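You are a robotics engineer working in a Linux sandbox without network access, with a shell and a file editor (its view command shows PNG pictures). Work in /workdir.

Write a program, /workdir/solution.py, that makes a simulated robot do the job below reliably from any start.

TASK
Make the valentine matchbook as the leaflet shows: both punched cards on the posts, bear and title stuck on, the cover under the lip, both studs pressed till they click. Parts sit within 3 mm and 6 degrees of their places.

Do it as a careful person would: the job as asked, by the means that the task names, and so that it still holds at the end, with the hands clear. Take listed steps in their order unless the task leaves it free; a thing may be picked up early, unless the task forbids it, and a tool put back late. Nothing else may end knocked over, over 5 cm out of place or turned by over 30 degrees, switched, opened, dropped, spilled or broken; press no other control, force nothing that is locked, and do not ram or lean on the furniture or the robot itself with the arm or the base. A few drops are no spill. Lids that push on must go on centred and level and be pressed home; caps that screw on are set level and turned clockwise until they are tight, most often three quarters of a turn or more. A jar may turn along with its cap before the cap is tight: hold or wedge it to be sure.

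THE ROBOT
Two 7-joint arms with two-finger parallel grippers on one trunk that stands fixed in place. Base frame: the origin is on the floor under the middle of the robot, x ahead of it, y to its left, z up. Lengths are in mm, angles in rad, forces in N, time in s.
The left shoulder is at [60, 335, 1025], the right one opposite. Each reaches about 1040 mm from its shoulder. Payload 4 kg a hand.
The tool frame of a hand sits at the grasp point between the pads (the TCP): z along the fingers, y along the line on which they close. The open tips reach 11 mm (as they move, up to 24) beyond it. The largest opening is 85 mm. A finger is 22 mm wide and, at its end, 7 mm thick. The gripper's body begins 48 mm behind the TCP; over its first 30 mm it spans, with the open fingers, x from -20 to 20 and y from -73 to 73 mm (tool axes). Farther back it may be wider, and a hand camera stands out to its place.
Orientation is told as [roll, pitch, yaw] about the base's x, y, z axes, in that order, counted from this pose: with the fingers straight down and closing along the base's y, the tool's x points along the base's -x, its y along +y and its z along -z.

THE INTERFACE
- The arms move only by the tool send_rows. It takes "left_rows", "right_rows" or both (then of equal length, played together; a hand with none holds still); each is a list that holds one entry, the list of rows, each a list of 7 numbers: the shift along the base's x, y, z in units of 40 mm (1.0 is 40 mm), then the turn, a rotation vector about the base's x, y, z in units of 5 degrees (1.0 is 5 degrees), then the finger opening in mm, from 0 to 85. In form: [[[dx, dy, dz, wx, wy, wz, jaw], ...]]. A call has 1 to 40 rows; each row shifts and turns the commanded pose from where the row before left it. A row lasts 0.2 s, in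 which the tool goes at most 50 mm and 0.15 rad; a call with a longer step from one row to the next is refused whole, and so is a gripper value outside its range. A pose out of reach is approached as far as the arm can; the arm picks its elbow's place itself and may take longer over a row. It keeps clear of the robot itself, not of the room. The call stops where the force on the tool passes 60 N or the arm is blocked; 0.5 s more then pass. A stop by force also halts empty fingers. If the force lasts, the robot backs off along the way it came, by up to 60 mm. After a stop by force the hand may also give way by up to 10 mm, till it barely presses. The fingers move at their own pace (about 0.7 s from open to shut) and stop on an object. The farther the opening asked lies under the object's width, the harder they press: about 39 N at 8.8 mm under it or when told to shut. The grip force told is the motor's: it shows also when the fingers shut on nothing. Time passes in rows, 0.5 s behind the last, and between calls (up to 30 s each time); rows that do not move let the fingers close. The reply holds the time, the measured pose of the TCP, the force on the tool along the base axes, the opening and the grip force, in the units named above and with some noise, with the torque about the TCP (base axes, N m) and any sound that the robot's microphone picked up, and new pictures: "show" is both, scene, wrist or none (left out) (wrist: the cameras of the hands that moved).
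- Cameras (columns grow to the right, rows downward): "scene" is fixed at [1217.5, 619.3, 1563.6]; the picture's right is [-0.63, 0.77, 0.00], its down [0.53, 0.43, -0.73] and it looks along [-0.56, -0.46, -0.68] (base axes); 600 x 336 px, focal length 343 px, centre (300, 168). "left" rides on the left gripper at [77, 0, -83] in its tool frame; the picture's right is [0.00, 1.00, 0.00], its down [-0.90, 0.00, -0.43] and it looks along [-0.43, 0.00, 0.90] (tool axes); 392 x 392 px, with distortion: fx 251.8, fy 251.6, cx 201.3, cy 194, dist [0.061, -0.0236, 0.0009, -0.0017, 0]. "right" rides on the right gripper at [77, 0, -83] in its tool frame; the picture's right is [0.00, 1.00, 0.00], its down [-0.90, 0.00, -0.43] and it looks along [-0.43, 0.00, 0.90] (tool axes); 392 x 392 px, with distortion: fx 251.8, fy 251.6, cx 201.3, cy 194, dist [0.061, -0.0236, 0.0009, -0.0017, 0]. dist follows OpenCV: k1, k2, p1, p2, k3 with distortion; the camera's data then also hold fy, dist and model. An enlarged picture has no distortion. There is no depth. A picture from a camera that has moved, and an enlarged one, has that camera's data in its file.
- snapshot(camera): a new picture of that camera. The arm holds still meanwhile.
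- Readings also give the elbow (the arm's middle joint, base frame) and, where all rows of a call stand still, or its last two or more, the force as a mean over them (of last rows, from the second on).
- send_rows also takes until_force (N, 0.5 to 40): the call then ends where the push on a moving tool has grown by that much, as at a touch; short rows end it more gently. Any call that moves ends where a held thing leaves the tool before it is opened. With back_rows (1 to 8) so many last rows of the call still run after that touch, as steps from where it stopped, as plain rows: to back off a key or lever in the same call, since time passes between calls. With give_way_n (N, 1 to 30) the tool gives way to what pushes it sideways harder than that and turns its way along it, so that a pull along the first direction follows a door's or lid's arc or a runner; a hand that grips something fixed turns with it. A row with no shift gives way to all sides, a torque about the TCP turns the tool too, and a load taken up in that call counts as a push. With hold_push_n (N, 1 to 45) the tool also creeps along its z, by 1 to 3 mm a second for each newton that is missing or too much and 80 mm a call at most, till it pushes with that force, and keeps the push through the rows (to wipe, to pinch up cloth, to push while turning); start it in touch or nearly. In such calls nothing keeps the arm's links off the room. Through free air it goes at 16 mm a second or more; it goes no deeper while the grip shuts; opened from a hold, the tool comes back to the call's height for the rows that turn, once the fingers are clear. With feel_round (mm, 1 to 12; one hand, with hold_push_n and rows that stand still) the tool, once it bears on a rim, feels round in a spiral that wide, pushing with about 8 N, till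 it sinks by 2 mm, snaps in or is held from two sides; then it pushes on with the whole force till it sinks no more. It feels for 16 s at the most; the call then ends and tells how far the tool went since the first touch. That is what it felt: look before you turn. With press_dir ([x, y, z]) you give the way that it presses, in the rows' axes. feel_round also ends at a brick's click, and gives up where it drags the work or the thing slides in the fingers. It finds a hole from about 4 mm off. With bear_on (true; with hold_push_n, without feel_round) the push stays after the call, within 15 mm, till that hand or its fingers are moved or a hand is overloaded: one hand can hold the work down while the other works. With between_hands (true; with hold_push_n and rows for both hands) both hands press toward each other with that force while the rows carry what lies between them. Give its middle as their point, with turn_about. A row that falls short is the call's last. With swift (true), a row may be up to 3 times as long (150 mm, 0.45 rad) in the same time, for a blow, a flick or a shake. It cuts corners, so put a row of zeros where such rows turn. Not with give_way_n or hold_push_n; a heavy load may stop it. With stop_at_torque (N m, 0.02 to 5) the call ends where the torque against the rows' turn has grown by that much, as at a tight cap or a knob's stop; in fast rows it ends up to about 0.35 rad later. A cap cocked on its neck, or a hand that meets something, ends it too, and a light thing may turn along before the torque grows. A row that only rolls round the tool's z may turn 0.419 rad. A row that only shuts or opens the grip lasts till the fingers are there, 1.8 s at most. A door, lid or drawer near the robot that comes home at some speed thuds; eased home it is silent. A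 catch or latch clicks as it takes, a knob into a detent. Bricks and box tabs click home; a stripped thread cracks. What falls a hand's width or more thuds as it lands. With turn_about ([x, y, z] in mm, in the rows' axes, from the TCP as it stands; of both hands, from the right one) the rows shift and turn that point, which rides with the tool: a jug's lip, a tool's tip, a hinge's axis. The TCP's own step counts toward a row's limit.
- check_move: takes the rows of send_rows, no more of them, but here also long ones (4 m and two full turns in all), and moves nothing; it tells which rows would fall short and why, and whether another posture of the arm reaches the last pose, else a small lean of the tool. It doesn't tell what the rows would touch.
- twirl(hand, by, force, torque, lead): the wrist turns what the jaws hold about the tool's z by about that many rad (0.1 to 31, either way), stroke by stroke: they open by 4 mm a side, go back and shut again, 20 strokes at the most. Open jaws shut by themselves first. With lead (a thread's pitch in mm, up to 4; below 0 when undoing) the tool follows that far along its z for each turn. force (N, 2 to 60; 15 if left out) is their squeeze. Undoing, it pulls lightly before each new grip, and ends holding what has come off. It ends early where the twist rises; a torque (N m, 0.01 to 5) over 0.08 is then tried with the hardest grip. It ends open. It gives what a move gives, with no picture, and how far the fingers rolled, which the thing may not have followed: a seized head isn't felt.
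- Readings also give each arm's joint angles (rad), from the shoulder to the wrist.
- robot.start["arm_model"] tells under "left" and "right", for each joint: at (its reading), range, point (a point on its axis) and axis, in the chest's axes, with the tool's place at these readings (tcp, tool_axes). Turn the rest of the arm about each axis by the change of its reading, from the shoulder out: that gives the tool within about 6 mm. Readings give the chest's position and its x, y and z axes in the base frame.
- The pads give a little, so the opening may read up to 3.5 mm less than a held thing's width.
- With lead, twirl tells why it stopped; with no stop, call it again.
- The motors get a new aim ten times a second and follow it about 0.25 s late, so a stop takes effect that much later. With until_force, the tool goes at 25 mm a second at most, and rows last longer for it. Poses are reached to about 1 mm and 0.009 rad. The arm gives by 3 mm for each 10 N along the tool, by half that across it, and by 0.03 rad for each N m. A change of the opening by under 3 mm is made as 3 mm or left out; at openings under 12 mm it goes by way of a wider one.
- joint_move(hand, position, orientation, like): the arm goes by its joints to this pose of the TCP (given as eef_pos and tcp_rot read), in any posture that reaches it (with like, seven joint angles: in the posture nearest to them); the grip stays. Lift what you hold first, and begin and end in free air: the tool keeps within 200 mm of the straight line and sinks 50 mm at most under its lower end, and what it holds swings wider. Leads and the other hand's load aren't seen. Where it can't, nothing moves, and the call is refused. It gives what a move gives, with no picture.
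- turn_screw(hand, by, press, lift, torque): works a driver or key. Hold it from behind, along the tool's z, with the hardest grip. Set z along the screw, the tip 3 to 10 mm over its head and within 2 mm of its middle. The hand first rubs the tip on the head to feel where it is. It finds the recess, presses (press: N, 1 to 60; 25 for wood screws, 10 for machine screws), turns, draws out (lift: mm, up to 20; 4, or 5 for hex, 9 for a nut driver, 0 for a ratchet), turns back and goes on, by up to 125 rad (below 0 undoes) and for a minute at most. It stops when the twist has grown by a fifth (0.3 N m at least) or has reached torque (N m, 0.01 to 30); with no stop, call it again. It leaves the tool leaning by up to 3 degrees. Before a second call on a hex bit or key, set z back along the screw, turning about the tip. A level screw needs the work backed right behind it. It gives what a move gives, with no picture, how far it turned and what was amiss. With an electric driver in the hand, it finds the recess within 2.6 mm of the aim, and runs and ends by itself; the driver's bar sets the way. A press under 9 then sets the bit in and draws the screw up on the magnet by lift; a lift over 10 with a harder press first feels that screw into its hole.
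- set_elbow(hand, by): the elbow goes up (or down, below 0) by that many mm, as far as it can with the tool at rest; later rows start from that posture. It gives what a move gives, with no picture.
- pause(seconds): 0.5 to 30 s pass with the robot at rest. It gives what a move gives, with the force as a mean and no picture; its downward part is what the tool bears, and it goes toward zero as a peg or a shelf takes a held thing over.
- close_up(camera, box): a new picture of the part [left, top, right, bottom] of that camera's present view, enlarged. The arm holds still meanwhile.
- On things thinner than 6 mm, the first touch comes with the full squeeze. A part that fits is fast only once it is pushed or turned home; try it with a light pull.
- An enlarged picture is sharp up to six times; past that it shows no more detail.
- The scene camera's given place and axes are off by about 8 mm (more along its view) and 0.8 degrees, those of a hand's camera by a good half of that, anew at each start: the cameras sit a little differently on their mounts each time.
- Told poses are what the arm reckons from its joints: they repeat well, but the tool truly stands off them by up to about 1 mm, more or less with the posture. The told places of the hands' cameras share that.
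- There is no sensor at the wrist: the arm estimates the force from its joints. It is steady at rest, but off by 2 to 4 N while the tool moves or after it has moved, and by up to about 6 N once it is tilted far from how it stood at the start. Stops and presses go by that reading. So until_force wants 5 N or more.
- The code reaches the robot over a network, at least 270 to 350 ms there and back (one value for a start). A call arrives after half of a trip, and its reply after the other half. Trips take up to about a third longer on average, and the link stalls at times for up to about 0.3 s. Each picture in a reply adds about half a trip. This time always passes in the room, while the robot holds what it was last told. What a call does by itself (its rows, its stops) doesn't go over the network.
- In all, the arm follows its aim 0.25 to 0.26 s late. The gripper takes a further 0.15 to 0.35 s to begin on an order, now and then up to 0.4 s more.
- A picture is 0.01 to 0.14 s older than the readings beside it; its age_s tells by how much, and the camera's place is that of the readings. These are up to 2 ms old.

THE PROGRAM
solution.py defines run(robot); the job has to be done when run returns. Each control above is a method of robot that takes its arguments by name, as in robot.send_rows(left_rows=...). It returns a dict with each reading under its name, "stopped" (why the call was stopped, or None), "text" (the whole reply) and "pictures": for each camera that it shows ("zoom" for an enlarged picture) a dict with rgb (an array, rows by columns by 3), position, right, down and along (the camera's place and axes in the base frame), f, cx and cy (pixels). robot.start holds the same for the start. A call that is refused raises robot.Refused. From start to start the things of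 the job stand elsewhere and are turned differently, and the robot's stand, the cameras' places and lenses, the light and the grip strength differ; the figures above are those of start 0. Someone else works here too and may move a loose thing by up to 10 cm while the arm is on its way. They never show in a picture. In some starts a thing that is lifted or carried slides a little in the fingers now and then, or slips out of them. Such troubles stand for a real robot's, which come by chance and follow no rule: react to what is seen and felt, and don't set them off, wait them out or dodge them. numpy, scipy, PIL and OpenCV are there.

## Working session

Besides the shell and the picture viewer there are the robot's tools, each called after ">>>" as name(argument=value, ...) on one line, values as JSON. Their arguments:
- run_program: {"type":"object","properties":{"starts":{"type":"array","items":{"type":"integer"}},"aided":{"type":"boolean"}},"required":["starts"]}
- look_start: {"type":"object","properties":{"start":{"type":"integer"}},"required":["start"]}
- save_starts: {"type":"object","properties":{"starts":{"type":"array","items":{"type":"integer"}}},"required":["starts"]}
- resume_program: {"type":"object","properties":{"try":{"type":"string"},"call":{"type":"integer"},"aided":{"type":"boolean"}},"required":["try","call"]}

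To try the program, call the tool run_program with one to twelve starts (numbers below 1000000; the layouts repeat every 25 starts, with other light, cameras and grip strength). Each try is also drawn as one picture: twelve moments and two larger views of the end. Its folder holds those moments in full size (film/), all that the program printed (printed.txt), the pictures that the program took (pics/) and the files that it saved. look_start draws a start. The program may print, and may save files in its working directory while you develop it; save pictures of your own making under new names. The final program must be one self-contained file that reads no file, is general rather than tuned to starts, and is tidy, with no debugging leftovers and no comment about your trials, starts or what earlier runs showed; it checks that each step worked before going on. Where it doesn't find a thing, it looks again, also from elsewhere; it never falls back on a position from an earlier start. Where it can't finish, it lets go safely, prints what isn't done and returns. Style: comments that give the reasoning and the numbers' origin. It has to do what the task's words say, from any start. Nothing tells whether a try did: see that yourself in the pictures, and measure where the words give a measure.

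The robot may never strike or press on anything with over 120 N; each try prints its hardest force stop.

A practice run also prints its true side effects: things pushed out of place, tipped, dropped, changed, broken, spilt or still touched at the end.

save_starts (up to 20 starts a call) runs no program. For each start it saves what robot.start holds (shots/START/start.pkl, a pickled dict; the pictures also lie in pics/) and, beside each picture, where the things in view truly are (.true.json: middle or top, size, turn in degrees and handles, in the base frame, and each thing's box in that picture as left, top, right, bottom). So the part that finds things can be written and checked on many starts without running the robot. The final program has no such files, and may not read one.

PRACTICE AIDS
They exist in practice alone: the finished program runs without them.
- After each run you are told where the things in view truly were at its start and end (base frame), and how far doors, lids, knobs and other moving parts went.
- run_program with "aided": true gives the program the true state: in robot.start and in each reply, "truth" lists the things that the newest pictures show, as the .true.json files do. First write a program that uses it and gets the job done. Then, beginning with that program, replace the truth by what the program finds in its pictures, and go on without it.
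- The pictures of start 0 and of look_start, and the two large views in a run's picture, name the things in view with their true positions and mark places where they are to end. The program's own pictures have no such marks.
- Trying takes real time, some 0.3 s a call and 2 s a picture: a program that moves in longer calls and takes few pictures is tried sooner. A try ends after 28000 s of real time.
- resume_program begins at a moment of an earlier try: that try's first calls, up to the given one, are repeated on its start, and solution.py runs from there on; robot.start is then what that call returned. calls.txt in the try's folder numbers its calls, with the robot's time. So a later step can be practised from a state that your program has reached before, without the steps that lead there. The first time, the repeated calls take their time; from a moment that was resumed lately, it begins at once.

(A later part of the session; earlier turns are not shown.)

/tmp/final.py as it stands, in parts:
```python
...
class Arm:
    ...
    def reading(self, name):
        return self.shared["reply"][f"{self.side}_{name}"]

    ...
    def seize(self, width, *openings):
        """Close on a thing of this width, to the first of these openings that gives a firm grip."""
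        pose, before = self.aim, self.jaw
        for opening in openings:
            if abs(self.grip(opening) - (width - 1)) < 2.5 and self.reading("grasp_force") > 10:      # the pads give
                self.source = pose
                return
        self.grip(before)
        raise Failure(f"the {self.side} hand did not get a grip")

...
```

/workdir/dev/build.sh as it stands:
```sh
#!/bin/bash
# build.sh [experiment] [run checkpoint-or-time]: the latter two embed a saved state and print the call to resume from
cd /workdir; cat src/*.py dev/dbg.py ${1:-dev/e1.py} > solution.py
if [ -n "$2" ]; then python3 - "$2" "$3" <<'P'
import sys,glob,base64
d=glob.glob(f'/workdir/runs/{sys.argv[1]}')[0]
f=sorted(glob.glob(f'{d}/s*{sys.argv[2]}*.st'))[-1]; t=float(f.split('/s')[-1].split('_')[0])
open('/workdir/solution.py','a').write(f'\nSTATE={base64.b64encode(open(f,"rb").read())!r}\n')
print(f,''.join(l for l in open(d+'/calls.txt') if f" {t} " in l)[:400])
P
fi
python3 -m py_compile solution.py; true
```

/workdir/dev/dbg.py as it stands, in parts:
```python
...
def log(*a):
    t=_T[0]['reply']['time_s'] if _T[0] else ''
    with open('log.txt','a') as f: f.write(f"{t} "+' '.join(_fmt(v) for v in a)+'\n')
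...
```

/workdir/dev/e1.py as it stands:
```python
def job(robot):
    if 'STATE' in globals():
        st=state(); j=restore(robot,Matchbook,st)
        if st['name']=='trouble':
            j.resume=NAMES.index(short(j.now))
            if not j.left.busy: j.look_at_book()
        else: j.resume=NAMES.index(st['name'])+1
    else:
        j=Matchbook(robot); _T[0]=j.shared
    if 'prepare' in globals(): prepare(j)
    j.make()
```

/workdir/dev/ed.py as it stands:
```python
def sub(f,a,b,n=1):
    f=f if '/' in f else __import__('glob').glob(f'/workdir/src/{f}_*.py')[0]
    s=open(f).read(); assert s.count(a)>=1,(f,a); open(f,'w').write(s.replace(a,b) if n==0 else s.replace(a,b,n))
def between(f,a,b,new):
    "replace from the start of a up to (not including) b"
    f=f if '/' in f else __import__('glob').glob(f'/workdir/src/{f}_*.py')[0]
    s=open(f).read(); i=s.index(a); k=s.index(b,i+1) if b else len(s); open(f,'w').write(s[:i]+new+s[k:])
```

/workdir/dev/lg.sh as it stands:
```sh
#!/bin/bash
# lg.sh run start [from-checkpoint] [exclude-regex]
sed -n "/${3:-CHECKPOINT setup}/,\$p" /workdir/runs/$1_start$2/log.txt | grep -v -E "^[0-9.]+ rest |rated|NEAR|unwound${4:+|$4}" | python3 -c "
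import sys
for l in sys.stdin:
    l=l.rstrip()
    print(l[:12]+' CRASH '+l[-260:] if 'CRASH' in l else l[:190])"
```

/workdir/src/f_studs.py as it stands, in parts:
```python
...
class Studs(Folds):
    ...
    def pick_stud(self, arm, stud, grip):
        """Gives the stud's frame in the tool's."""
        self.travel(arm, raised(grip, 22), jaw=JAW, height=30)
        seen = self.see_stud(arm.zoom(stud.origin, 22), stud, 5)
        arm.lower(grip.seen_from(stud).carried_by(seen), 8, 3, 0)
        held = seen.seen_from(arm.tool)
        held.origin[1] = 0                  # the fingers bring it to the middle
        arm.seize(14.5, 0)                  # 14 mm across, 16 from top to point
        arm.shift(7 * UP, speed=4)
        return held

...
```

```bash
cd /workdir; python3 - <<'P'
import sys; sys.path.insert(0,'dev')
from ed import *
sub('f',"arm.seize(14.5, 0)                  # 14 mm across, 16 from top to point","arm.seize(15.5, 0)                  # 14 mm across, 16.3 from top to point")
sub('a','''                self.source = pose
                return
''','''                self.source = pose
                log("seized", self.reading("grip_width"), self.reading("grasp_force"))
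                return
''')
P
for d in runs/090_start* runs/08[5-9]_start*; do [ -f $d/log.txt ] && echo "$d $(grep -E ' skew ' $d/log.txt | awk '{printf "%s ",$3}') | $(grep -E 'HINGE|hinge' $d/log.txt | tail -1 | cut -c1-150)"; done; cat dev/final.py; sed -n 1,72p dev/dbg.py
```

```text
runs/090_start138  | 804.2    HINGE stud 1 spine None cover 90.6 foot 94.7 lip 87.8 | [641.0, -28.0, 768.0] y-180.0 t0
runs/090_start141 0.25  | 1259.9    HINGE end spine 86.9 cover 92.6 foot 101.1 lip 76.9 | [591.0, -30.0, 768.0] y180.0 t0
runs/090_start142 1.42  | 1192.8    HINGE end spine 78.7 cover 100.7 foot 100.9 lip 77.0 | [642.0, -31.0, 768.0] y179.0 t0
runs/090_start143 0.10  | 1307.1    HINGE end spine 88.3 cover 91.2 foot 101.3 lip 76.6 | [642.0, 22.0, 768.0] y179.0 t0
runs/090_start144 0.85  | 1321.1    HINGE end spine 83.7 cover 95.8 foot 101.2 lip 76.7 | None yNone tNone
runs/090_start145 0.01  | 1182.6    HINGE end spine 89.5 cover 90.0 foot 101.4 lip 76.5 | [690.0, -28.0, 768.0] y-180.0 t0
runs/090_start146 0.32  | 1335.9    HINGE end spine 87.2 cover 92.3 foot 100.8 lip 77.1 | [645.0, -25.0, 768.0] y179.0 t0
runs/090_start147  | 
runs/090_start148  | 
runs/090_start149 0.41  | 1280.1    HINGE end spine 86.2 cover 93.3 foot 100.9 lip 77.0 | [641.0, -80.0, 768.0] y178.0 t0
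runs/090_start150 1.42  | 1213.5    HINGE end spine 79.2 cover 100.2 foot 101.3 lip 76.6 | [638.0, -30.0, 768.0] y178.0 t0
runs/090_start151  | 
runs/085_start120  | 
runs/086_start116  | 
runs/087_start116 -0.44  | 779.6    HINGE end spine 93.6 cover 85.9 foot 101.0 lip 77.0 | None yNone tNone
runs/089_start138  | 
import glob,re,sys
s=''.join(open(f).read() for f in sorted(glob.glob('/workdir/src/*.py')))
D=r'(?:log|log_reply|truth|keep|hinges|checkpoint)\('
out=[]
for l in s.split('\n'):
    if re.match(r'\s*(?:'+D+r'|if VERBOSE)',l) or l.endswith('# DEBUG'): continue
    out.append(re.sub(r'; '+D+'.*','',l))
s='\n'.join(out)
assert not re.search(r'(?<![\w.])'+D+r'|VERBOSE|self\.now',s)
open(sys.argv[1] if len(sys.argv)>1 else '/workdir/solution.py','w').write(s); compile(s,'s','exec'); print(len(out),'lines, longest',max(map(len,out)))


def _fmt(v):
    if isinstance(v, Frame): return f"<{np.round(v.origin,2).tolist()} y{v.yaw:.2f} t{np.degrees(np.arccos(min(1,abs(v.axes[2,2])))):.1f}>"
    if isinstance(v, np.ndarray): return str(np.round(v,2).tolist())
    if isinstance(v, (float,np.floating)): return f"{v:.2f}"
    return str(v)
_T=[None,None]
def log(*a):
    t=_T[0]['reply']['time_s'] if _T[0] else ''
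    with open('log.txt','a') as f: f.write(f"{t} "+' '.join(_fmt(v) for v in a)+'\n')
def truth(robot,*names,r=None,cam='scene'):
    r=r or robot.snapshot(camera=cam); out=[]
    for t in r.get('truth',[]):
        if any(n in t['name'] for n in names):
            nm=t['name'].replace('matchbook ','').replace('padded ','').replace('punched ','')
            out.append(f"{nm}:{t['now']}" if 'now' in t else f"{nm}:{[int(v) for v in t['centre']]} y{t['yaw']} t{t['tilt']}")
    log('   TRUE',' | '.join(sorted(out)))
import json as _json
def _enc(v):
    if isinstance(v,Frame): return {'F':[v.origin.tolist(),v.axes.tolist()]}
    if isinstance(v,np.ndarray): return {'A':v.tolist()}
    return v
def _dec(v):
    if isinstance(v,dict) and 'F' in v: return Frame(v['F'][0],np.array(v['F'][1]))
    if isinstance(v,dict) and 'A' in v: return np.array(v['A'])
    return v
def _pack(v):
    if isinstance(v,Frame): return ('#F',v.origin,v.axes)
    if isinstance(v,Arm): return ('#A',v.side)
    if isinstance(v,Picture): return ('#P',{k:_pack(x) for k,x in vars(v).items() if k!='rgb'})
    if isinstance(v,dict): return {k:_pack(x) for k,x in v.items()}
    if isinstance(v,(list,tuple)): return type(v)(_pack(x) for x in v)
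    return v
def _unpack(v,j):
    if isinstance(v,tuple) and v and isinstance(v[0],str) and v[0][:1]=='#':
        if v[0]=='#F': return Frame(v[1],v[2])
        if v[0]=='#A': return getattr(j,v[1])
        p=Picture.__new__(Picture); p.__dict__.update(_unpack(v[1],j)); p.rgb=p.data['rgb'].astype(np.float32); return p
    if isinstance(v,dict): return {k:_unpack(x,j) for k,x in v.items()}
    if isinstance(v,(list,tuple)): return type(v)(_unpack(x,j) for x in v)
    return v
def checkpoint(j,name):
    import pickle,zlib
    t=j.shared['reply']['time_s']; name=short(name)
    st={'name':name,'time':t,'job':_pack({k:v for k,v in vars(j).items() if k not in('shared','left','right','parts')}),
        'parts':[_pack({k:getattr(p,k) for k in('frame','face','lost')}) for p in j.parts],
        **{a.side:_pack({k:v for k,v in vars(a).items() if k not in('robot','shared','lens','home')}) for a in(j.left,j.right)},
        'start':{k:_T[1][k] for k in('arm_model','chest position')},'lens':{a.side:{k:v for k,v in a.lens.items() if k!='rgb'} for a in(j.left,j.right)}}
    open(f's{t:06.1f}_{name}.st','wb').write(zlib.compress(pickle.dumps(st)))
    if name!='trouble': log('CHECKPOINT',name)
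    if name=='bear': truth(j.left.robot,'punched','bear',cam='right')
    if name=='title': truth(j.left.robot,'title','press stud',cam='right'); hinges(j.left.robot,'end'); log('DONE')
def state():
    import pickle,zlib,base64
    return pickle.loads(zlib.decompress(base64.b64decode(STATE)))
def restore(robot,cls,st):
    if not robot.start.get('pictures'): robot.start['pictures']={}
    for s in('left','right'): robot.start['pictures'][s]=dict(st['lens'][s],rgb=np.zeros((392,392,3),np.uint8))
    robot.start.update(st.get('start',{})); j=cls(robot); _T[0]=j.shared
    j.__dict__.update(_unpack(st['job'],j))
    for a in(j.left,j.right): a.__dict__.update(_unpack(st[a.side],j))
    for p,d in zip(j.parts,st['parts']): p.__dict__.update(_unpack(d,j))
    return j
def hinges(robot,tag=''):
    r=robot.snapshot(camera='scene'); T={t['name']:t for t in r.get('truth',[])}
    for c in('left','right'):
        if not all('matchbook wrap '+n in T for n in('spine','front cover','foot fold','lip')):
            T.update({t['name']:t for t in robot.snapshot(camera=c).get('truth',[])})
    g=lambda n:T.get('matchbook wrap '+n,{}).get('now'); w=T.get('matchbook wrap',{})
    log(f"   HINGE {tag} spine {g('spine')} cover {g('front cover')} foot {g('foot fold')} lip {g('lip')} | {w.get('centre')} y{w.get('yaw')} t{w.get('tilt')}")
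def log_reply(arm,reply):
```

```bash
cd /workdir; for d in runs/0[6-8]*_start*; do [ -f $d/log.txt ] && grep -q ' skew ' $d/log.txt && echo "$d $(grep -E ' skew ' $d/log.txt | awk '{printf "%s ",$3}') | $(grep -E 'HINGE (bears|end)' $d/log.txt | awk '{printf "%s:%s/%s/%s  ",$3,$5,$7,$9}')"; done
```

```text
runs/080_start105 2.17 1.56 1.38 1.43 2.42 1.41 1.43 1.28 1.62 1.64 1.71 1.78 2.39 1.77 1.45 1.57 2.40 2.14 1.81 1.73  | bears:72.8/107.9/101.3  bears:77.2/103.6/101.3  bears:77.3/103.5/101.4  bears:77.3/103.4/101.4  bears:70.4/110.2/101.4  bears:78.1/102.7/101.4  bears:77.8/102.9/101.4  bears:78.0/102.7/101.4  bears:76.6/104.1/101.4  bears:75.6/105.1/101.4  bears:74.9/105.8/101.4  bears:74.7/106.0/101.4  bears:70.5/110.0/101.4  bears:75.4/105.4/101.4  bears:75.5/105.2/101.4  bears:75.9/104.8/101.4  bears:67.8/112.7/101.4  bears:74.4/106.3/101.4  bears:75.0/105.6/101.4  bears:71.6/109.0/101.4  end:71.9/107.3/101.4  
runs/081_start105 3.08 1.43 2.96 1.27 1.25 1.26 1.15 1.15  | bears:62.1/116.8/101.1  bears:77.6/101.8/101.1  bears:63.7/115.3/101.1  bears:78.6/100.8/101.1  bears:78.9/100.6/101.1  bears:79.1/100.3/101.1  bears:79.8/99.6/101.1  bears:79.8/99.7/101.1  end:81.0/98.5/101.2  
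runs/082_start105 0.29 0.29 2.46 0.22 0.26 2.75 0.91 0.91  | bears:69.0/110.2/101.1  bears:65.5/113.6/101.1  end:81.7/97.8/101.2  
runs/083_start101 1.10  | end:83.6/95.9/98.0  
runs/083_start107 1.32 -0.70  | bears:85.8/93.7/97.1  end:100.9/78.5/97.5  
runs/083_start108 0.46  | end:87.4/92.1/101.3  
runs/083_start109 -0.43  | end:92.2/87.3/101.3  
runs/083_start110 0.51  | end:85.0/94.5/101.1  
runs/083_start111 0.08  | end:88.3/91.2/101.3  
runs/083_start112 0.26  | end:87.9/91.6/101.1  
runs/083_start113 0.54  | end:86.1/93.4/101.4  
runs/083_start114 0.17  | end:89.4/90.2/100.8  
runs/083_start115 0.60  | end:86.6/92.9/101.3  
runs/083_start116 0.13  | end:88.9/90.6/101.0  
runs/083_start95 0.81  | end:83.2/96.3/101.0  
runs/087_start116 -0.44  | end:93.6/85.9/101.0  
```

```bash
cd /workdir; dev/build.sh dev/e12.py
```

```text
(no output)
```

>>> run_program(starts=[138,147,148,151,152,153,154,155,156,157,158,159], aided=true)

```text
start 138: the program ran to its end; ended at 1180 s after 544 calls; force stops 0; side effects: none; picture: runs/091_start138/film.png
truly, at the start (base frame, mm): blue punched card middle [675.0, 155.0, 771.0], turned 178.0 degrees; pink punched card middle [675.0, -275.0, 771.0], turned -178.0 degrees; padded bear sticker middle [580.0, 139.0, 771.0], turned -180.0 degrees; padded title sticker middle [580.0, -295.0, 771.0], turned -180.0 degrees; red press stud middle [558.0, 25.0, 766.0], turned 20.0 degrees; red press stud middle [575.0, -80.0, 766.0], turned -115.0 degrees; matchbook leaflet middle [649.0, 505.0, 883.0], turned -91.0 degrees; matchbook wrap spine middle [640.0, -85.0, 768.0], turned to -0.0 degrees (shut 90.0, open 0.0); matchbook wrap front cover middle [640.0, -133.0, 768.0], turned to -0.0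 degrees (shut 90.0, open 0.0); matchbook wrap middle [640.0, -30.0, 768.0], turned -180.0 degrees; grey project board middle [635.0, -60.0, 760.0], turned -90.0 degrees; matchbook wrap foot fold middle [640.0, 26.0, 768.0], turned to 0.0 degrees (shut 90.0, open 0.0); matchbook wrap lip middle [640.0, 41.0, 768.0], turned to 0.0 degrees (shut 90.0, open 0.0)
truly, at the end (base frame, mm): padded title sticker middle [640.0, -65.0, 777.0], turned -179.0 degrees; red press stud middle [657.0, 13.0, 780.0], turned -115.0 degrees; matchbook leaflet middle [649.0, 505.0, 883.0], turned -91.0 degrees
truly, parts that move: matchbook wrap spine turns from 90 (shut) to 0 (open) degrees: -0 at the start, -1.9 to 118.2 on the way, 83.7 at the end; matchbook wrap front cover turns from 90 (shut) to 0 (open) degrees: -0 at the start, -0.6 to 97.8 on the way, 95.8 at the end; matchbook wrap foot fold turns from 90 (shut) to 0 (open) degrees: 0 at the start, -0.5 to 117 on the way, 101.2 at the end; matchbook wrap lip turns from 90 (shut) to 0 (open) degrees: 0 at the start, 0 to 95.7 on the way, 76.7 at the end; heart matchbook cover turns from 0 (shut) to 165 (open) degrees: -0 at the start, -0 to -0 on the way, -0 at the end

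start 147: the program ran to its end; ended at 1151 s after 540 calls; force stops 0; side effects: none; picture: runs/091_start147/film.png
truly, at the start (base frame, mm): blue punched card middle [675.0, 55.0, 771.0], turned 178.0 degrees; pink punched card middle [675.0, -375.0, 771.0], turned -178.0 degrees; padded bear sticker middle [580.0, 39.0, 771.0], turned -180.0 degrees; padded title sticker middle [580.0, -395.0, 771.0], turned -180.0 degrees; red press stud middle [511.0, -335.0, 758.0], turned 15.0 degrees; red press stud middle [702.0, -291.0, 766.0], turned 98.0 degrees; matchbook wrap front cover middle [640.0, -233.0, 768.0], turned to -0.0 degrees (shut 90.0, open 0.0); matchbook leaflet middle [624.0, 367.0, 883.0], turned -89.0 degrees; matchbook wrap lip middle [640.0, -59.0, 768.0], turned to 0.0 degrees (shut 90.0, open 0.0); matchbook wrap spine middle [640.0, -185.0, 768.0], turned to -0.0 degrees (shut 90.0, open 0.0); matchbook wrap foot fold middle [640.0, -74.0, 768.0], turned to 0.0 degrees (shut 90.0, open 0.0); grey project board middle [635.0, -160.0, 760.0], turned -90.0 degrees; matchbook wrap middle [640.0, -130.0, 768.0], turned -180.0 degrees; floral card scrap middle [836.0, -303.0, 756.0], turned -92.0 degrees
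truly, at the end (base frame, mm): blue punched card middle [644.0, -129.0, 770.0], turned 180.0 degrees; padded bear sticker middle [644.0, -138.0, 773.0], turned 179.0 degrees; padded title sticker middle [644.0, -166.0, 777.0], turned 179.0 degrees; matchbook leaflet middle [624.0, 367.0, 883.0], turned -89.0 degrees; matchbook wrap spine middle [644.0, -183.0, 772.0], turned to 88.6 degrees (shut 90.0, open 0.0)
truly, parts that move: matchbook wrap front cover turns from 90 (shut) to 0 (open) degrees: -0 at the start, -0 to 95.5 on the way, 91 at the end; matchbook wrap lip turns from 90 (shut) to 0 (open) degrees: 0 at the start, -5.2 to 90.2 on the way, 76.7 at the end; matchbook wrap spine turns from 90 (shut) to 0 (open) degrees: -0 at the start, -1.6 to 118.6 on the way, 88.6 at the end; matchbook wrap foot fold turns from 90 (shut) to 0 (open) degrees: 0 at the start, -0.3 to 118.2 on the way, 101.2 at the end

start 148: the program ran to its end; ended at 1111 s after 529 calls; force stops 0; side effects: none; picture: runs/091_start148/film.png
truly, at the start (base frame, mm): blue punched card middle [725.0, 155.0, 771.0], turned 178.0 degrees; pink punched card middle [725.0, -275.0, 771.0], turned -178.0 degrees; padded bear sticker middle [630.0, 139.0, 771.0], turned -180.0 degrees; padded title sticker middle [630.0, -295.0, 771.0], turned -180.0 degrees; red press stud middle [755.0, -104.0, 766.0], turned -56.0 degrees; matchbook wrap lip middle [690.0, 41.0, 768.0], turned to 0.0 degrees (shut 90.0, open 0.0); matchbook wrap foot fold middle [690.0, 26.0, 768.0], turned to 0.0 degrees (shut 90.0, open 0.0); matchbook leaflet middle [662.0, 493.0, 883.0], turned -89.0 degrees; matchbook wrap middle [690.0, -30.0, 768.0], turned -180.0 degrees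; grey project board middle [685.0, -60.0, 760.0], turned -90.0 degrees; matchbook wrap spine middle [690.0, -85.0, 768.0], turned to -0.0 degrees (shut 90.0, open 0.0)
truly, at the end (base frame, mm): blue punched card middle [687.0, -26.0, 770.0], turned 179.0 degrees; padded bear sticker middle [687.0, -36.0, 773.0], turned 178.0 degrees; padded title sticker middle [687.0, -64.0, 777.0], turned 179.0 degrees; red press stud middle [670.0, 15.0, 780.0], turned 83.0 degrees; matchbook leaflet middle [662.0, 493.0, 883.0], turned -89.0 degrees
truly, parts that move: matchbook wrap lip turns from 90 (shut) to 0 (open) degrees: 0 at the start, 0 to 94.4 on the way, 77 at the end; matchbook wrap foot fold turns from 90 (shut) to 0 (open) degrees: 0 at the start, 0 to 116 on the way, 100.9 at the end; matchbook wrap spine turns from 90 (shut) to 0 (open) degrees: -0 at the start, -2 to 118.6 on the way, 82.4 at the end; matchbook wrap front cover turns from 90 (shut) to 0 (open) degrees: -0 at the start, -0 to 98.3 on the way, 97.1 at the end

start 151: the program ran to its end; ended at 1635 s after 826 calls; force stops 0; side effects: none; picture: runs/091_start151/film.png
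truly, at the start (base frame, mm): blue punched card middle [675.0, 155.0, 771.0], turned 178.0 degrees; pink punched card middle [675.0, -275.0, 771.0], turned -178.0 degrees; padded bear sticker middle [580.0, 138.0, 771.0], turned 180.0 degrees; padded title sticker middle [580.0, -295.0, 771.0], turned 180.0 degrees; red press stud middle [588.0, 52.0, 766.0], turned -38.0 degrees; red press stud middle [722.0, -56.0, 766.0], turned 81.0 degrees; matchbook leaflet middle [633.0, 479.0, 883.0], turned -95.0 degrees; matchbook wrap front cover middle [640.0, -133.0, 768.0], turned to -0.0 degrees (shut 90.0, open 0.0); matchbook wrap spine middle [640.0, -86.0, 768.0], turned to -0.0 degrees (shut 90.0, open 0.0); matchbook wrap lip middle [640.0, 41.0, 768.0], turned to 0.0 degrees (shut 90.0, open 0.0); matchbook wrap middle [640.0, -30.0, 768.0], turned 180.0 degrees; grey project board middle [635.0, -60.0, 760.0], turned -90.0 degrees; matchbook wrap foot fold middle [640.0, 26.0, 768.0], turned to 0.0 degrees (shut 90.0, open 0.0); pink library card middle [835.0, 335.0, 750.0], turned -86.0 degrees; cream library card middle [832.0, 415.0, 750.0], turned -93.0 degrees
truly, at the end (base frame, mm): blue punched card middle [642.0, -26.0, 769.0], turned 179.0 degrees; padded bear sticker middle [641.0, -36.0, 772.0], turned 179.0 degrees; red press stud middle [661.0, 15.0, 780.0], turned -76.0 degrees; red press stud middle [625.0, 15.0, 780.0], turned 49.0 degrees; matchbook leaflet middle [633.0, 479.0, 883.0], turned -95.0 degrees
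truly, parts that move: matchbook wrap front cover turns from 90 (shut) to 0 (open) degrees: -0 at the start, -0.7 to 96.4 on the way, 91 at the end; matchbook wrap spine turns from 90 (shut) to 0 (open) degrees: -0 at the start, -1.8 to 118.9 on the way, 88.4 at the end; matchbook wrap lip turns from 90 (shut) to 0 (open) degrees: 0 at the start, 0 to 87.1 on the way, 76.3 at the end; matchbook wrap foot fold turns from 90 (shut) to 0 (open) degrees: 0 at the start, 0 to 118.3 on the way, 101.3 at the end

start 152: the program ran to its end; ended at 498 s after 218 calls; force stops 0; side effects: mb stud0 on the floor; picture: runs/091_start152/film.png
truly, at the start (base frame, mm): blue punched card middle [725.0, 155.0, 771.0], turned 178.0 degrees; pink punched card middle [725.0, -275.0, 771.0], turned -178.0 degrees; padded bear sticker middle [630.0, 138.0, 771.0], turned 180.0 degrees; padded title sticker middle [630.0, -295.0, 771.0], turned 180.0 degrees; red press stud middle [571.0, -313.0, 758.0], turned -37.0 degrees; red press stud middle [774.0, -146.0, 766.0], turned -28.0 degrees; matchbook leaflet middle [668.0, 481.0, 883.0], turned -88.0 degrees; matchbook wrap front cover middle [690.0, -133.0, 768.0], turned to -0.0 degrees (shut 90.0, open 0.0); matchbook wrap spine middle [690.0, -86.0, 768.0], turned to -0.0 degrees (shut 90.0, open 0.0); matchbook wrap lip middle [690.0, 41.0, 768.0], turned to 0.0 degrees (shut 90.0, open 0.0); matchbook wrap foot fold middle [690.0, 26.0, 768.0], turned to 0.0 degrees (shut 90.0, open 0.0); grey project board middle [685.0, -60.0, 760.0], turned -90.0 degrees; matchbook wrap middle [690.0, -30.0, 768.0], turned 180.0 degrees
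truly, at the end (base frame, mm): blue punched card middle [725.0, 155.0, 771.0], turned 178.0 degrees; pink punched card middle [727.0, -278.0, 771.0], turned -174.0 degrees; padded bear sticker middle [630.0, 138.0, 771.0], turned 180.0 degrees; padded title sticker middle [630.0, -295.0, 771.0], turned 180.0 degrees; red press stud middle [616.0, -190.0, 770.0], turned -138.0 degrees; matchbook leaflet middle [668.0, 481.0, 883.0], turned -88.0 degrees
truly, parts that move: matchbook wrap front cover turns from 90 (shut) to 0 (open) degrees: -0 at the start, -0 to -0 on the way, -0 at the end; matchbook wrap spine turns from 90 (shut) to 0 (open) degrees: -0 at the start, -0 to 0.3 on the way, 0.3 at the end; matchbook wrap lip turns from 90 (shut) to 0 (open) degrees: 0 at the start, 0 to 0 on the way, -0 at the end; matchbook wrap foot fold turns from 90 (shut) to 0 (open) degrees: 0 at the start, 0 to 0.2 on the way, 0.2 at the end

start 153: the program ran to its end; ended at 1282 s after 568 calls; force stops 0; side effects: none; picture: runs/091_start153/film.png
truly, at the start (base frame, mm): blue punched card middle [725.0, 205.0, 771.0], turned 178.0 degrees; pink punched card middle [725.0, -225.0, 771.0], turned -178.0 degrees; padded bear sticker middle [630.0, 188.0, 771.0], turned 180.0 degrees; padded title sticker middle [630.0, -245.0, 771.0], turned 180.0 degrees; red press stud middle [618.0, 60.0, 766.0], turned -164.0 degrees; red press stud middle [748.0, -58.0, 766.0], turned 66.0 degrees; matchbook leaflet middle [710.0, 557.0, 883.0], turned -90.0 degrees; matchbook wrap front cover middle [690.0, -83.0, 768.0], turned to -0.0 degrees (shut 90.0, open 0.0); matchbook wrap spine middle [690.0, -36.0, 768.0], turned to -0.0 degrees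 (shut 90.0, open 0.0); grey project board middle [685.0, -10.0, 760.0], turned -90.0 degrees; matchbook wrap middle [690.0, 20.0, 768.0], turned 180.0 degrees; matchbook wrap foot fold middle [690.0, 76.0, 768.0], turned to 0.0 degrees (shut 90.0, open 0.0); matchbook wrap lip middle [690.0, 91.0, 768.0], turned to 0.0 degrees (shut 90.0, open 0.0)
truly, at the end (base frame, mm): padded title sticker middle [694.0, -15.0, 777.0], turned 180.0 degrees; red press stud middle [677.0, 64.0, 780.0], turned 137.0 degrees; matchbook leaflet middle [710.0, 557.0, 883.0], turned -90.0 degrees
truly, parts that move: matchbook wrap front cover turns from 90 (shut) to 0 (open) degrees: -0 at the start, -0 to 95.1 on the way, 91.3 at the end; matchbook wrap spine turns from 90 (shut) to 0 (open) degrees: -0 at the start, -1.2 to 118.9 on the way, 88.2 at the end; matchbook wrap foot fold turns from 90 (shut) to 0 (open) degrees: 0 at the start, -0.1 to 119.6 on the way, 101 at the end; matchbook wrap lip turns from 90 (shut) to 0 (open) degrees: 0 at the start, -5.1 to 94.6 on the way, 76.9 at the end; heart matchbook cover turns from 0 (shut) to 165 (open) degrees: -0 at the start, -0 to -0 on the way, -0 at the end

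start 154: the program ran to its end; ended at 877 s after 432 calls; force stops 0; side effects: mb stud1 on the floor; picture: runs/091_start154/film.png
truly, at the start (base frame, mm): blue punched card middle [725.0, 105.0, 771.0], turned 178.0 degrees; pink punched card middle [725.0, -325.0, 771.0], turned -178.0 degrees; padded bear sticker middle [630.0, 89.0, 771.0], turned -180.0 degrees; padded title sticker middle [630.0, -345.0, 771.0], turned -180.0 degrees; red press stud middle [773.0, -144.0, 766.0], turned 110.0 degrees; red press stud middle [587.0, -185.0, 766.0], turned -156.0 degrees; matchbook wrap front cover middle [690.0, -183.0, 768.0], turned to -0.0 degrees (shut 90.0, open 0.0); matchbook wrap spine middle [690.0, -135.0, 768.0], turned to -0.0 degrees (shut 90.0, open 0.0); matchbook wrap middle [690.0, -80.0, 768.0], turned -180.0 degrees; grey project board middle [685.0, -110.0, 760.0], turned -90.0 degrees; matchbook wrap foot fold middle [690.0, -24.0, 768.0], turned to 0.0 degrees (shut 90.0, open 0.0); matchbook wrap lip middle [690.0, -9.0, 768.0], turned to 0.0 degrees (shut 90.0, open 0.0); matchbook leaflet middle [682.0, 408.0, 883.0], turned -93.0 degrees
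truly, at the end (base frame, mm): blue punched card middle [691.0, -78.0, 770.0], turned 179.0 degrees; padded bear sticker middle [691.0, -88.0, 773.0], turned 179.0 degrees; padded title sticker middle [631.0, -344.0, 771.0], turned -180.0 degrees; red press stud middle [448.0, -271.0, 8.0], turned -33.0 degrees; matchbook leaflet middle [682.0, 408.0, 883.0], turned -93.0 degrees
truly, parts that move: matchbook wrap front cover turns from 90 (shut) to 0 (open) degrees: -0 at the start, -0.1 to 95.7 on the way, 92.5 at the end; matchbook wrap spine turns from 90 (shut) to 0 (open) degrees: -0 at the start, -1.8 to 118.9 on the way, 86.9 at the end; matchbook wrap foot fold turns from 90 (shut) to 0 (open) degrees: 0 at the start, 0 to 117 on the way, 94.6 at the end; matchbook wrap lip turns from 90 (shut) to 0 (open) degrees: 0 at the start, -1.1 to 94.8 on the way, 83.8 at the end

start 155: the program ran to its end; ended at 1311 s after 584 calls; force stops 0; side effects: none; picture: runs/091_start155/film.png
truly, at the start (base frame, mm): blue punched card middle [675.0, 105.0, 771.0], turned 178.0 degrees; pink punched card middle [675.0, -325.0, 771.0], turned -178.0 degrees; padded bear sticker middle [580.0, 89.0, 771.0], turned -180.0 degrees; padded title sticker middle [580.0, -345.0, 771.0], turned -180.0 degrees; red press stud middle [562.0, -80.0, 766.0], turned -27.0 degrees; red press stud middle [588.0, -216.0, 766.0], turned -161.0 degrees; matchbook leaflet middle [636.0, 398.0, 883.0], turned -97.0 degrees; matchbook wrap front cover middle [640.0, -183.0, 768.0], turned to -0.0 degrees (shut 90.0, open 0.0); matchbook wrap spine middle [640.0, -135.0, 768.0], turned to -0.0 degrees (shut 90.0, open 0.0); matchbook wrap lip middle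 [640.0, -9.0, 768.0], turned to 0.0 degrees (shut 90.0, open 0.0); matchbook wrap middle [640.0, -80.0, 768.0], turned -180.0 degrees; matchbook wrap foot fold middle [640.0, -24.0, 768.0], turned to 0.0 degrees (shut 90.0, open 0.0); grey project board middle [635.0, -110.0, 760.0], turned -90.0 degrees
truly, at the end (base frame, mm): blue punched card middle [640.0, -78.0, 770.0], turned 180.0 degrees; padded bear sticker middle [640.0, -87.0, 773.0], turned 180.0 degrees; padded title sticker middle [641.0, -115.0, 777.0], turned 179.0 degrees; red press stud middle [623.0, -36.0, 780.0], turned -115.0 degrees; red press stud middle [659.0, -36.0, 780.0], turned 66.0 degrees; matchbook leaflet middle [636.0, 398.0, 883.0], turned -97.0 degrees
truly, parts that move: matchbook wrap front cover turns from 90 (shut) to 0 (open) degrees: -0 at the start, -0.1 to 94.9 on the way, 92.8 at the end; matchbook wrap spine turns from 90 (shut) to 0 (open) degrees: -0 at the start, -1.5 to 117.9 on the way, 86.7 at the end; matchbook wrap lip turns from 90 (shut) to 0 (open) degrees: 0 at the start, 0 to 89.1 on the way, 76.4 at the end; matchbook wrap foot fold turns from 90 (shut) to 0 (open) degrees: 0 at the start, 0 to 120.4 on the way, 101.5 at the end

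start 156: the program ran to its end; ended at 1216 s after 564 calls; force stops 0; side effects: none; picture: runs/091_start156/film.png
truly, at the start (base frame, mm): blue punched card middle [725.0, 155.0, 771.0], turned 178.0 degrees; pink punched card middle [725.0, -275.0, 771.0], turned -178.0 degrees; padded bear sticker middle [630.0, 138.0, 771.0], turned 180.0 degrees; padded title sticker middle [630.0, -295.0, 771.0], turned 180.0 degrees; red press stud middle [783.0, -214.0, 766.0], turned 63.0 degrees; matchbook leaflet middle [686.0, 461.0, 883.0], turned -83.0 degrees; matchbook wrap lip middle [690.0, 41.0, 768.0], turned to 0.0 degrees (shut 90.0, open 0.0); matchbook wrap foot fold middle [690.0, 26.0, 768.0], turned to 0.0 degrees (shut 90.0, open 0.0); pink library card middle [885.0, 335.0, 750.0], turned -86.0 degrees; cream library card middle [882.0, 415.0, 750.0], turned -93.0 degrees
truly, at the end (base frame, mm): padded title sticker middle [688.0, -64.0, 777.0], turned 178.0 degrees; red press stud middle [672.0, 14.0, 780.0], turned -142.0 degrees; matchbook leaflet middle [686.0, 461.0, 883.0], turned -83.0 degrees
truly, parts that move: matchbook wrap lip turns from 90 (shut) to 0 (open) degrees: 0 at the start, 0 to 83.8 on the way, 76.4 at the end; matchbook wrap foot fold turns from 90 (shut) to 0 (open) degrees: 0 at the start, 0 to 117.8 on the way, 101.4 at the end; matchbook wrap spine turns from 90 (shut) to 0 (open) degrees: -0 at the start, -1.5 to 118.2 on the way, 87.1 at the end; matchbook wrap front cover turns from 90 (shut) to 0 (open) degrees: -0 at the start, -0.1 to 95 on the way, 92.4 at the end; heart matchbook cover turns from 0 (shut) to 165 (open) degrees: -0 at the start, -0 to -0 on the way, -0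 at the end

start 157: the program ran to its end; ended at 829 s after 394 calls; force stops 0; side effects: mb book tipped; mb book cover is still touched; picture: runs/091_start157/film.png
truly, at the start (base frame, mm): blue punched card middle [725.0, 105.0, 771.0], turned 178.0 degrees; pink punched card middle [725.0, -325.0, 771.0], turned -178.0 degrees; padded bear sticker middle [630.0, 89.0, 771.0], turned -180.0 degrees; padded title sticker middle [630.0, -345.0, 771.0], turned -180.0 degrees; red press stud middle [568.0, 30.0, 758.0], turned -79.0 degrees; red press stud middle [609.0, -179.0, 766.0], turned -145.0 degrees; matchbook leaflet middle [668.0, 439.0, 883.0], turned -91.0 degrees; matchbook wrap front cover middle [690.0, -183.0, 768.0], turned to -0.0 degrees (shut 90.0, open 0.0); matchbook wrap spine middle [690.0, -135.0, 768.0], turned to -0.0 degrees (shut 90.0, open 0.0); matchbook wrap middle [690.0, -80.0, 768.0], turned -180.0 degrees; grey project board middle [685.0, -110.0, 760.0], turned -90.0 degrees; matchbook wrap foot fold middle [690.0, -24.0, 768.0], turned to 0.0 degrees (shut 90.0, open 0.0)
truly, at the end (base frame, mm): blue punched card middle [537.0, -417.0, 1033.0], turned -88.0 degrees; pink punched card middle [536.0, -417.0, 1035.0], turned -88.0 degrees; padded bear sticker middle [534.0, -416.0, 1030.0], turned -88.0 degrees; padded title sticker middle [630.0, -346.0, 771.0], turned 180.0 degrees; red press stud middle [616.0, -241.0, 770.0], turned -96.0 degrees; red press stud middle [616.0, -286.0, 770.0], turned -96.0 degrees; matchbook wrap front cover middle [493.0, -418.0, 1079.0], turned to -2.5 degrees (shut 90.0, open 0.0); matchbook wrap spine middle [540.0, -417.0, 1079.0], turned to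 96.5 degrees (shut 90.0, open 0.0); matchbook wrap middle [540.0, -417.0, 1027.0], turned -88.0 degrees; matchbook wrap lip middle [521.0, -418.0, 984.0], turned to 44.7 degrees (shut 90.0, open 0.0); matchbook wrap foot fold middle [532.0, -417.0, 975.0], turned to 89.4 degrees (shut 90.0, open 0.0); matchbook leaflet middle [668.0, 439.0, 883.0], turned -91.0 degrees
truly, parts that move: matchbook wrap front cover turns from 90 (shut) to 0 (open) degrees: -0 at the start, -2.9 to 132.3 on the way, -2.5 at the end; matchbook wrap spine turns from 90 (shut) to 0 (open) degrees: -0 at the start, -2.7 to 96.6 on the way, 96.5 at the end; matchbook wrap foot fold turns from 90 (shut) to 0 (open) degrees: 0 at the start, -6.8 to 119.6 on the way, 89.4 at the end; matchbook wrap lip turns from 90 (shut) to 0 (open) degrees: 0 at the start, 0 to 92.1 on the way, 44.7 at the end

start 158: the program ran to its end; ended at 1303 s after 614 calls; force stops 0; side effects: none; picture: runs/091_start158/film.png
truly, at the start (base frame, mm): blue punched card middle [675.0, 205.0, 771.0], turned 178.0 degrees; pink punched card middle [675.0, -225.0, 771.0], turned -178.0 degrees; padded bear sticker middle [580.0, 188.0, 771.0], turned 180.0 degrees; padded title sticker middle [580.0, -245.0, 771.0], turned 180.0 degrees; red press stud middle [750.0, 113.0, 758.0], turned -97.0 degrees; red press stud middle [727.0, -226.0, 766.0], turned -27.0 degrees; matchbook wrap front cover middle [640.0, -83.0, 768.0], turned to -0.0 degrees (shut 90.0, open 0.0); matchbook wrap spine middle [640.0, -36.0, 768.0], turned to -0.0 degrees (shut 90.0, open 0.0); grey project board middle [635.0, -10.0, 760.0], turned -90.0 degrees; matchbook wrap middle [640.0, 20.0,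 768.0], turned 180.0 degrees; matchbook wrap foot fold middle [640.0, 76.0, 768.0], turned to 0.0 degrees (shut 90.0, open 0.0); matchbook wrap lip middle [640.0, 91.0, 768.0], turned to 0.0 degrees (shut 90.0, open 0.0); matchbook leaflet middle [643.0, 542.0, 883.0], turned -87.0 degrees; floral card scrap middle [836.0, -154.0, 756.0], turned -92.0 degrees
truly, at the end (base frame, mm): blue punched card middle [645.0, 23.0, 770.0], turned 179.0 degrees; padded bear sticker middle [645.0, 13.0, 773.0], turned 178.0 degrees; padded title sticker middle [644.0, -14.0, 777.0], turned 179.0 degrees; red press stud middle [664.0, 64.0, 780.0], turned -152.0 degrees; matchbook leaflet middle [643.0, 542.0, 883.0], turned -87.0 degrees
truly, parts that move: matchbook wrap front cover turns from 90 (shut) to 0 (open) degrees: -0 at the start, -0 to 97.5 on the way, 96.1 at the end; matchbook wrap spine turns from 90 (shut) to 0 (open) degrees: -0 at the start, -1.9 to 118.4 on the way, 83.4 at the end; matchbook wrap foot fold turns from 90 (shut) to 0 (open) degrees: 0 at the start, 0 to 117.5 on the way, 101.3 at the end; matchbook wrap lip turns from 90 (shut) to 0 (open) degrees: 0 at the start, -0.6 to 95.9 on the way, 76.7 at the end

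start 159: the program ran to its end; ended at 1300 s after 616 calls; force stops 0; side effects: none; picture: runs/091_start159/film.png
truly, at the start (base frame, mm): blue punched card middle [725.0, 155.0, 771.0], turned 178.0 degrees; pink punched card middle [725.0, -275.0, 771.0], turned -178.0 degrees; padded bear sticker middle [630.0, 138.0, 771.0], turned 180.0 degrees; padded title sticker middle [630.0, -295.0, 771.0], turned 180.0 degrees; red press stud middle [575.0, -262.0, 758.0], turned 89.0 degrees; red press stud middle [576.0, 52.0, 758.0], turned -87.0 degrees; matchbook wrap front cover middle [690.0, -133.0, 768.0], turned to -0.0 degrees (shut 90.0, open 0.0); matchbook wrap spine middle [690.0, -86.0, 768.0], turned to -0.0 degrees (shut 90.0, open 0.0); grey project board middle [685.0, -60.0, 760.0], turned -90.0 degrees; matchbook wrap middle [690.0, -30.0, 768.0], turned 180.0 degrees; matchbook wrap foot fold middle [690.0, 26.0, 768.0], turned to 0.0 degrees (shut 90.0, open 0.0); matchbook wrap lip middle [690.0, 41.0, 768.0], turned to 0.0 degrees (shut 90.0, open 0.0)
truly, at the end (base frame, mm): padded title sticker middle [694.0, -63.0, 777.0], turned 180.0 degrees; matchbook leaflet middle [677.0, 492.0, 883.0], turned -91.0 degrees
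truly, parts that move: matchbook wrap front cover turns from 90 (shut) to 0 (open) degrees: -0 at the start, -0 to 100.1 on the way, 98.6 at the end; matchbook wrap spine turns from 90 (shut) to 0 (open) degrees: -0 at the start, -1.9 to 118.6 on the way, 80.9 at the end; matchbook wrap foot fold turns from 90 (shut) to 0 (open) degrees: 0 at the start, 0 to 116.2 on the way, 101.3 at the end; matchbook wrap lip turns from 90 (shut) to 0 (open) degrees: 0 at the start, 0 to 90.7 on the way, 76.6 at the end; heart matchbook cover turns from 0 (shut) to 165 (open) degrees: -0 at the start, -0 to -0 on the way, -0 at the end
```

```bash
cd /workdir; dev/lg.sh 091 157 "CHECKPOINT bear" | head -90; cat runs/091_start157/printed.txt
```

```text
588.7 CHECKPOINT bear
588.7    TRUE bear sticker:[690, -76, 773] y179.0 t0 | blue card:[689, -81, 770] y180.0 t0 | pink card:[689, -81, 771] y180.0 t0
588.7 book <[-0.98, 12.3, -0.01] y-0.12 t0.0> 111
588.7 card <[-0.04, 0.73, 0.17] y-0.00 t0.4> [0.39, 0.11, -0.0] 0.63
588.7 misplaced pink card <[-0.04, 0.73, 0.17] y-0.00 t0.4>
600.4 strays
628.5 book <[-1.0, 12.62, -0.33] y-0.22 t0.0> 170
689.3 cover held [2.46, 6.55, 5.98] [1.8, -4.3, 26.5]
689.3    HINGE cover down spine 44.9 cover 131.7 foot 0.1 lip -0.0 | [692.0, -63.0, 768.0] y-180.0 t0
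689.3 CHECKPOINT cover
704.9 open lip [[4.0, 3.75, 0.0], [3.75, 4.25, 0.0]] 0.86 0.90
704.9 cover check 0.06
748.3 hole [1.25, -4.5, 0.0] 0.76 -4.40 [-21.6, 44.71, 11.84] [-2.4, 2.0, 8.5]
748.3    HINGE lip down spine 92.5 cover 80.5 foot 100.7 lip 42.1 | [692.0, -64.0, 768.0] y-180.0 t0
761.1 hole [1.25, -4.0, 0.0] 0.78 -4.40 [-20.97, 38.51, 16.3] [-3.1, 1.4, 4.9]
761.1    HINGE lip down spine 92.7 cover 80.3 foot 96.5 lip 47.7 | [693.0, -64.0, 768.0] y-180.0 t0
764.2 hole [1.25, -3.5, 0.0] 0.78 -4.40 [-20.53, 40.55, 15.09] [-0.2, 0.9, 2.6]
764.2    HINGE lip down spine 92.8 cover 80.1 foot 94.6 lip 49.8 | [693.0, -64.0, 768.0] y-180.0 t0
767.2 hole [1.5, -4.0, 0.0] 0.77 -4.40 [-20.52, 42.17, 13.97] [-1.2, 0.2, 2.1]
767.2    HINGE lip down spine 92.9 cover 80.0 foot 94.3 lip 49.9 | [693.0, -64.0, 768.0] y-180.0 t0
770.4 hole [1.25, -3.25, 0.0] 0.77 -4.40 [-20.92, 44.17, 13.17] [-0.7, -1.3, 1.5]
770.4    HINGE lip down spine 92.9 cover 79.9 foot 87.7 lip 58.0 | [693.0, -64.0, 768.0] y-180.0 t0
770.4 TROUBLE the lip's holes do not come over the posts
770.4    TRUE bear sticker:[694, -66, 775] y179.0 t2 | blue card:[693, -69, 772] y180.0 t4 | pink card:[693, -71, 773] y180.0 t4
789.7 open lip [[-0.25, 4.75, 0.0], [6.0, 2.75, 0.0]] 0.29 0.20
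789.7 TROUBLE the lip does not lie open where it should
789.7    TRUE bear sticker:[694, -66, 775] y179.0 t2 | blue card:[693, -70, 772] y180.0 t4 | pink card:[693, -71, 773] y180.0 t4
809.0 open lip [[5.5, 4.25, 0.0], [6.0, 1.5, 0.0]] 0.29 0.21
809.0 TROUBLE the lip does not lie open where it should
809.0    TRUE bear sticker:[694, -66, 775] y179.0 t2 | blue card:[693, -70, 772] y180.0 t4 | pink card:[693, -71, 773] y180.0 t4
812.2 CRASH  CRASH 812.2 CRASH make:1882>fold:1846>persist:1831 GiveUp('gave up after 3 tries')
```

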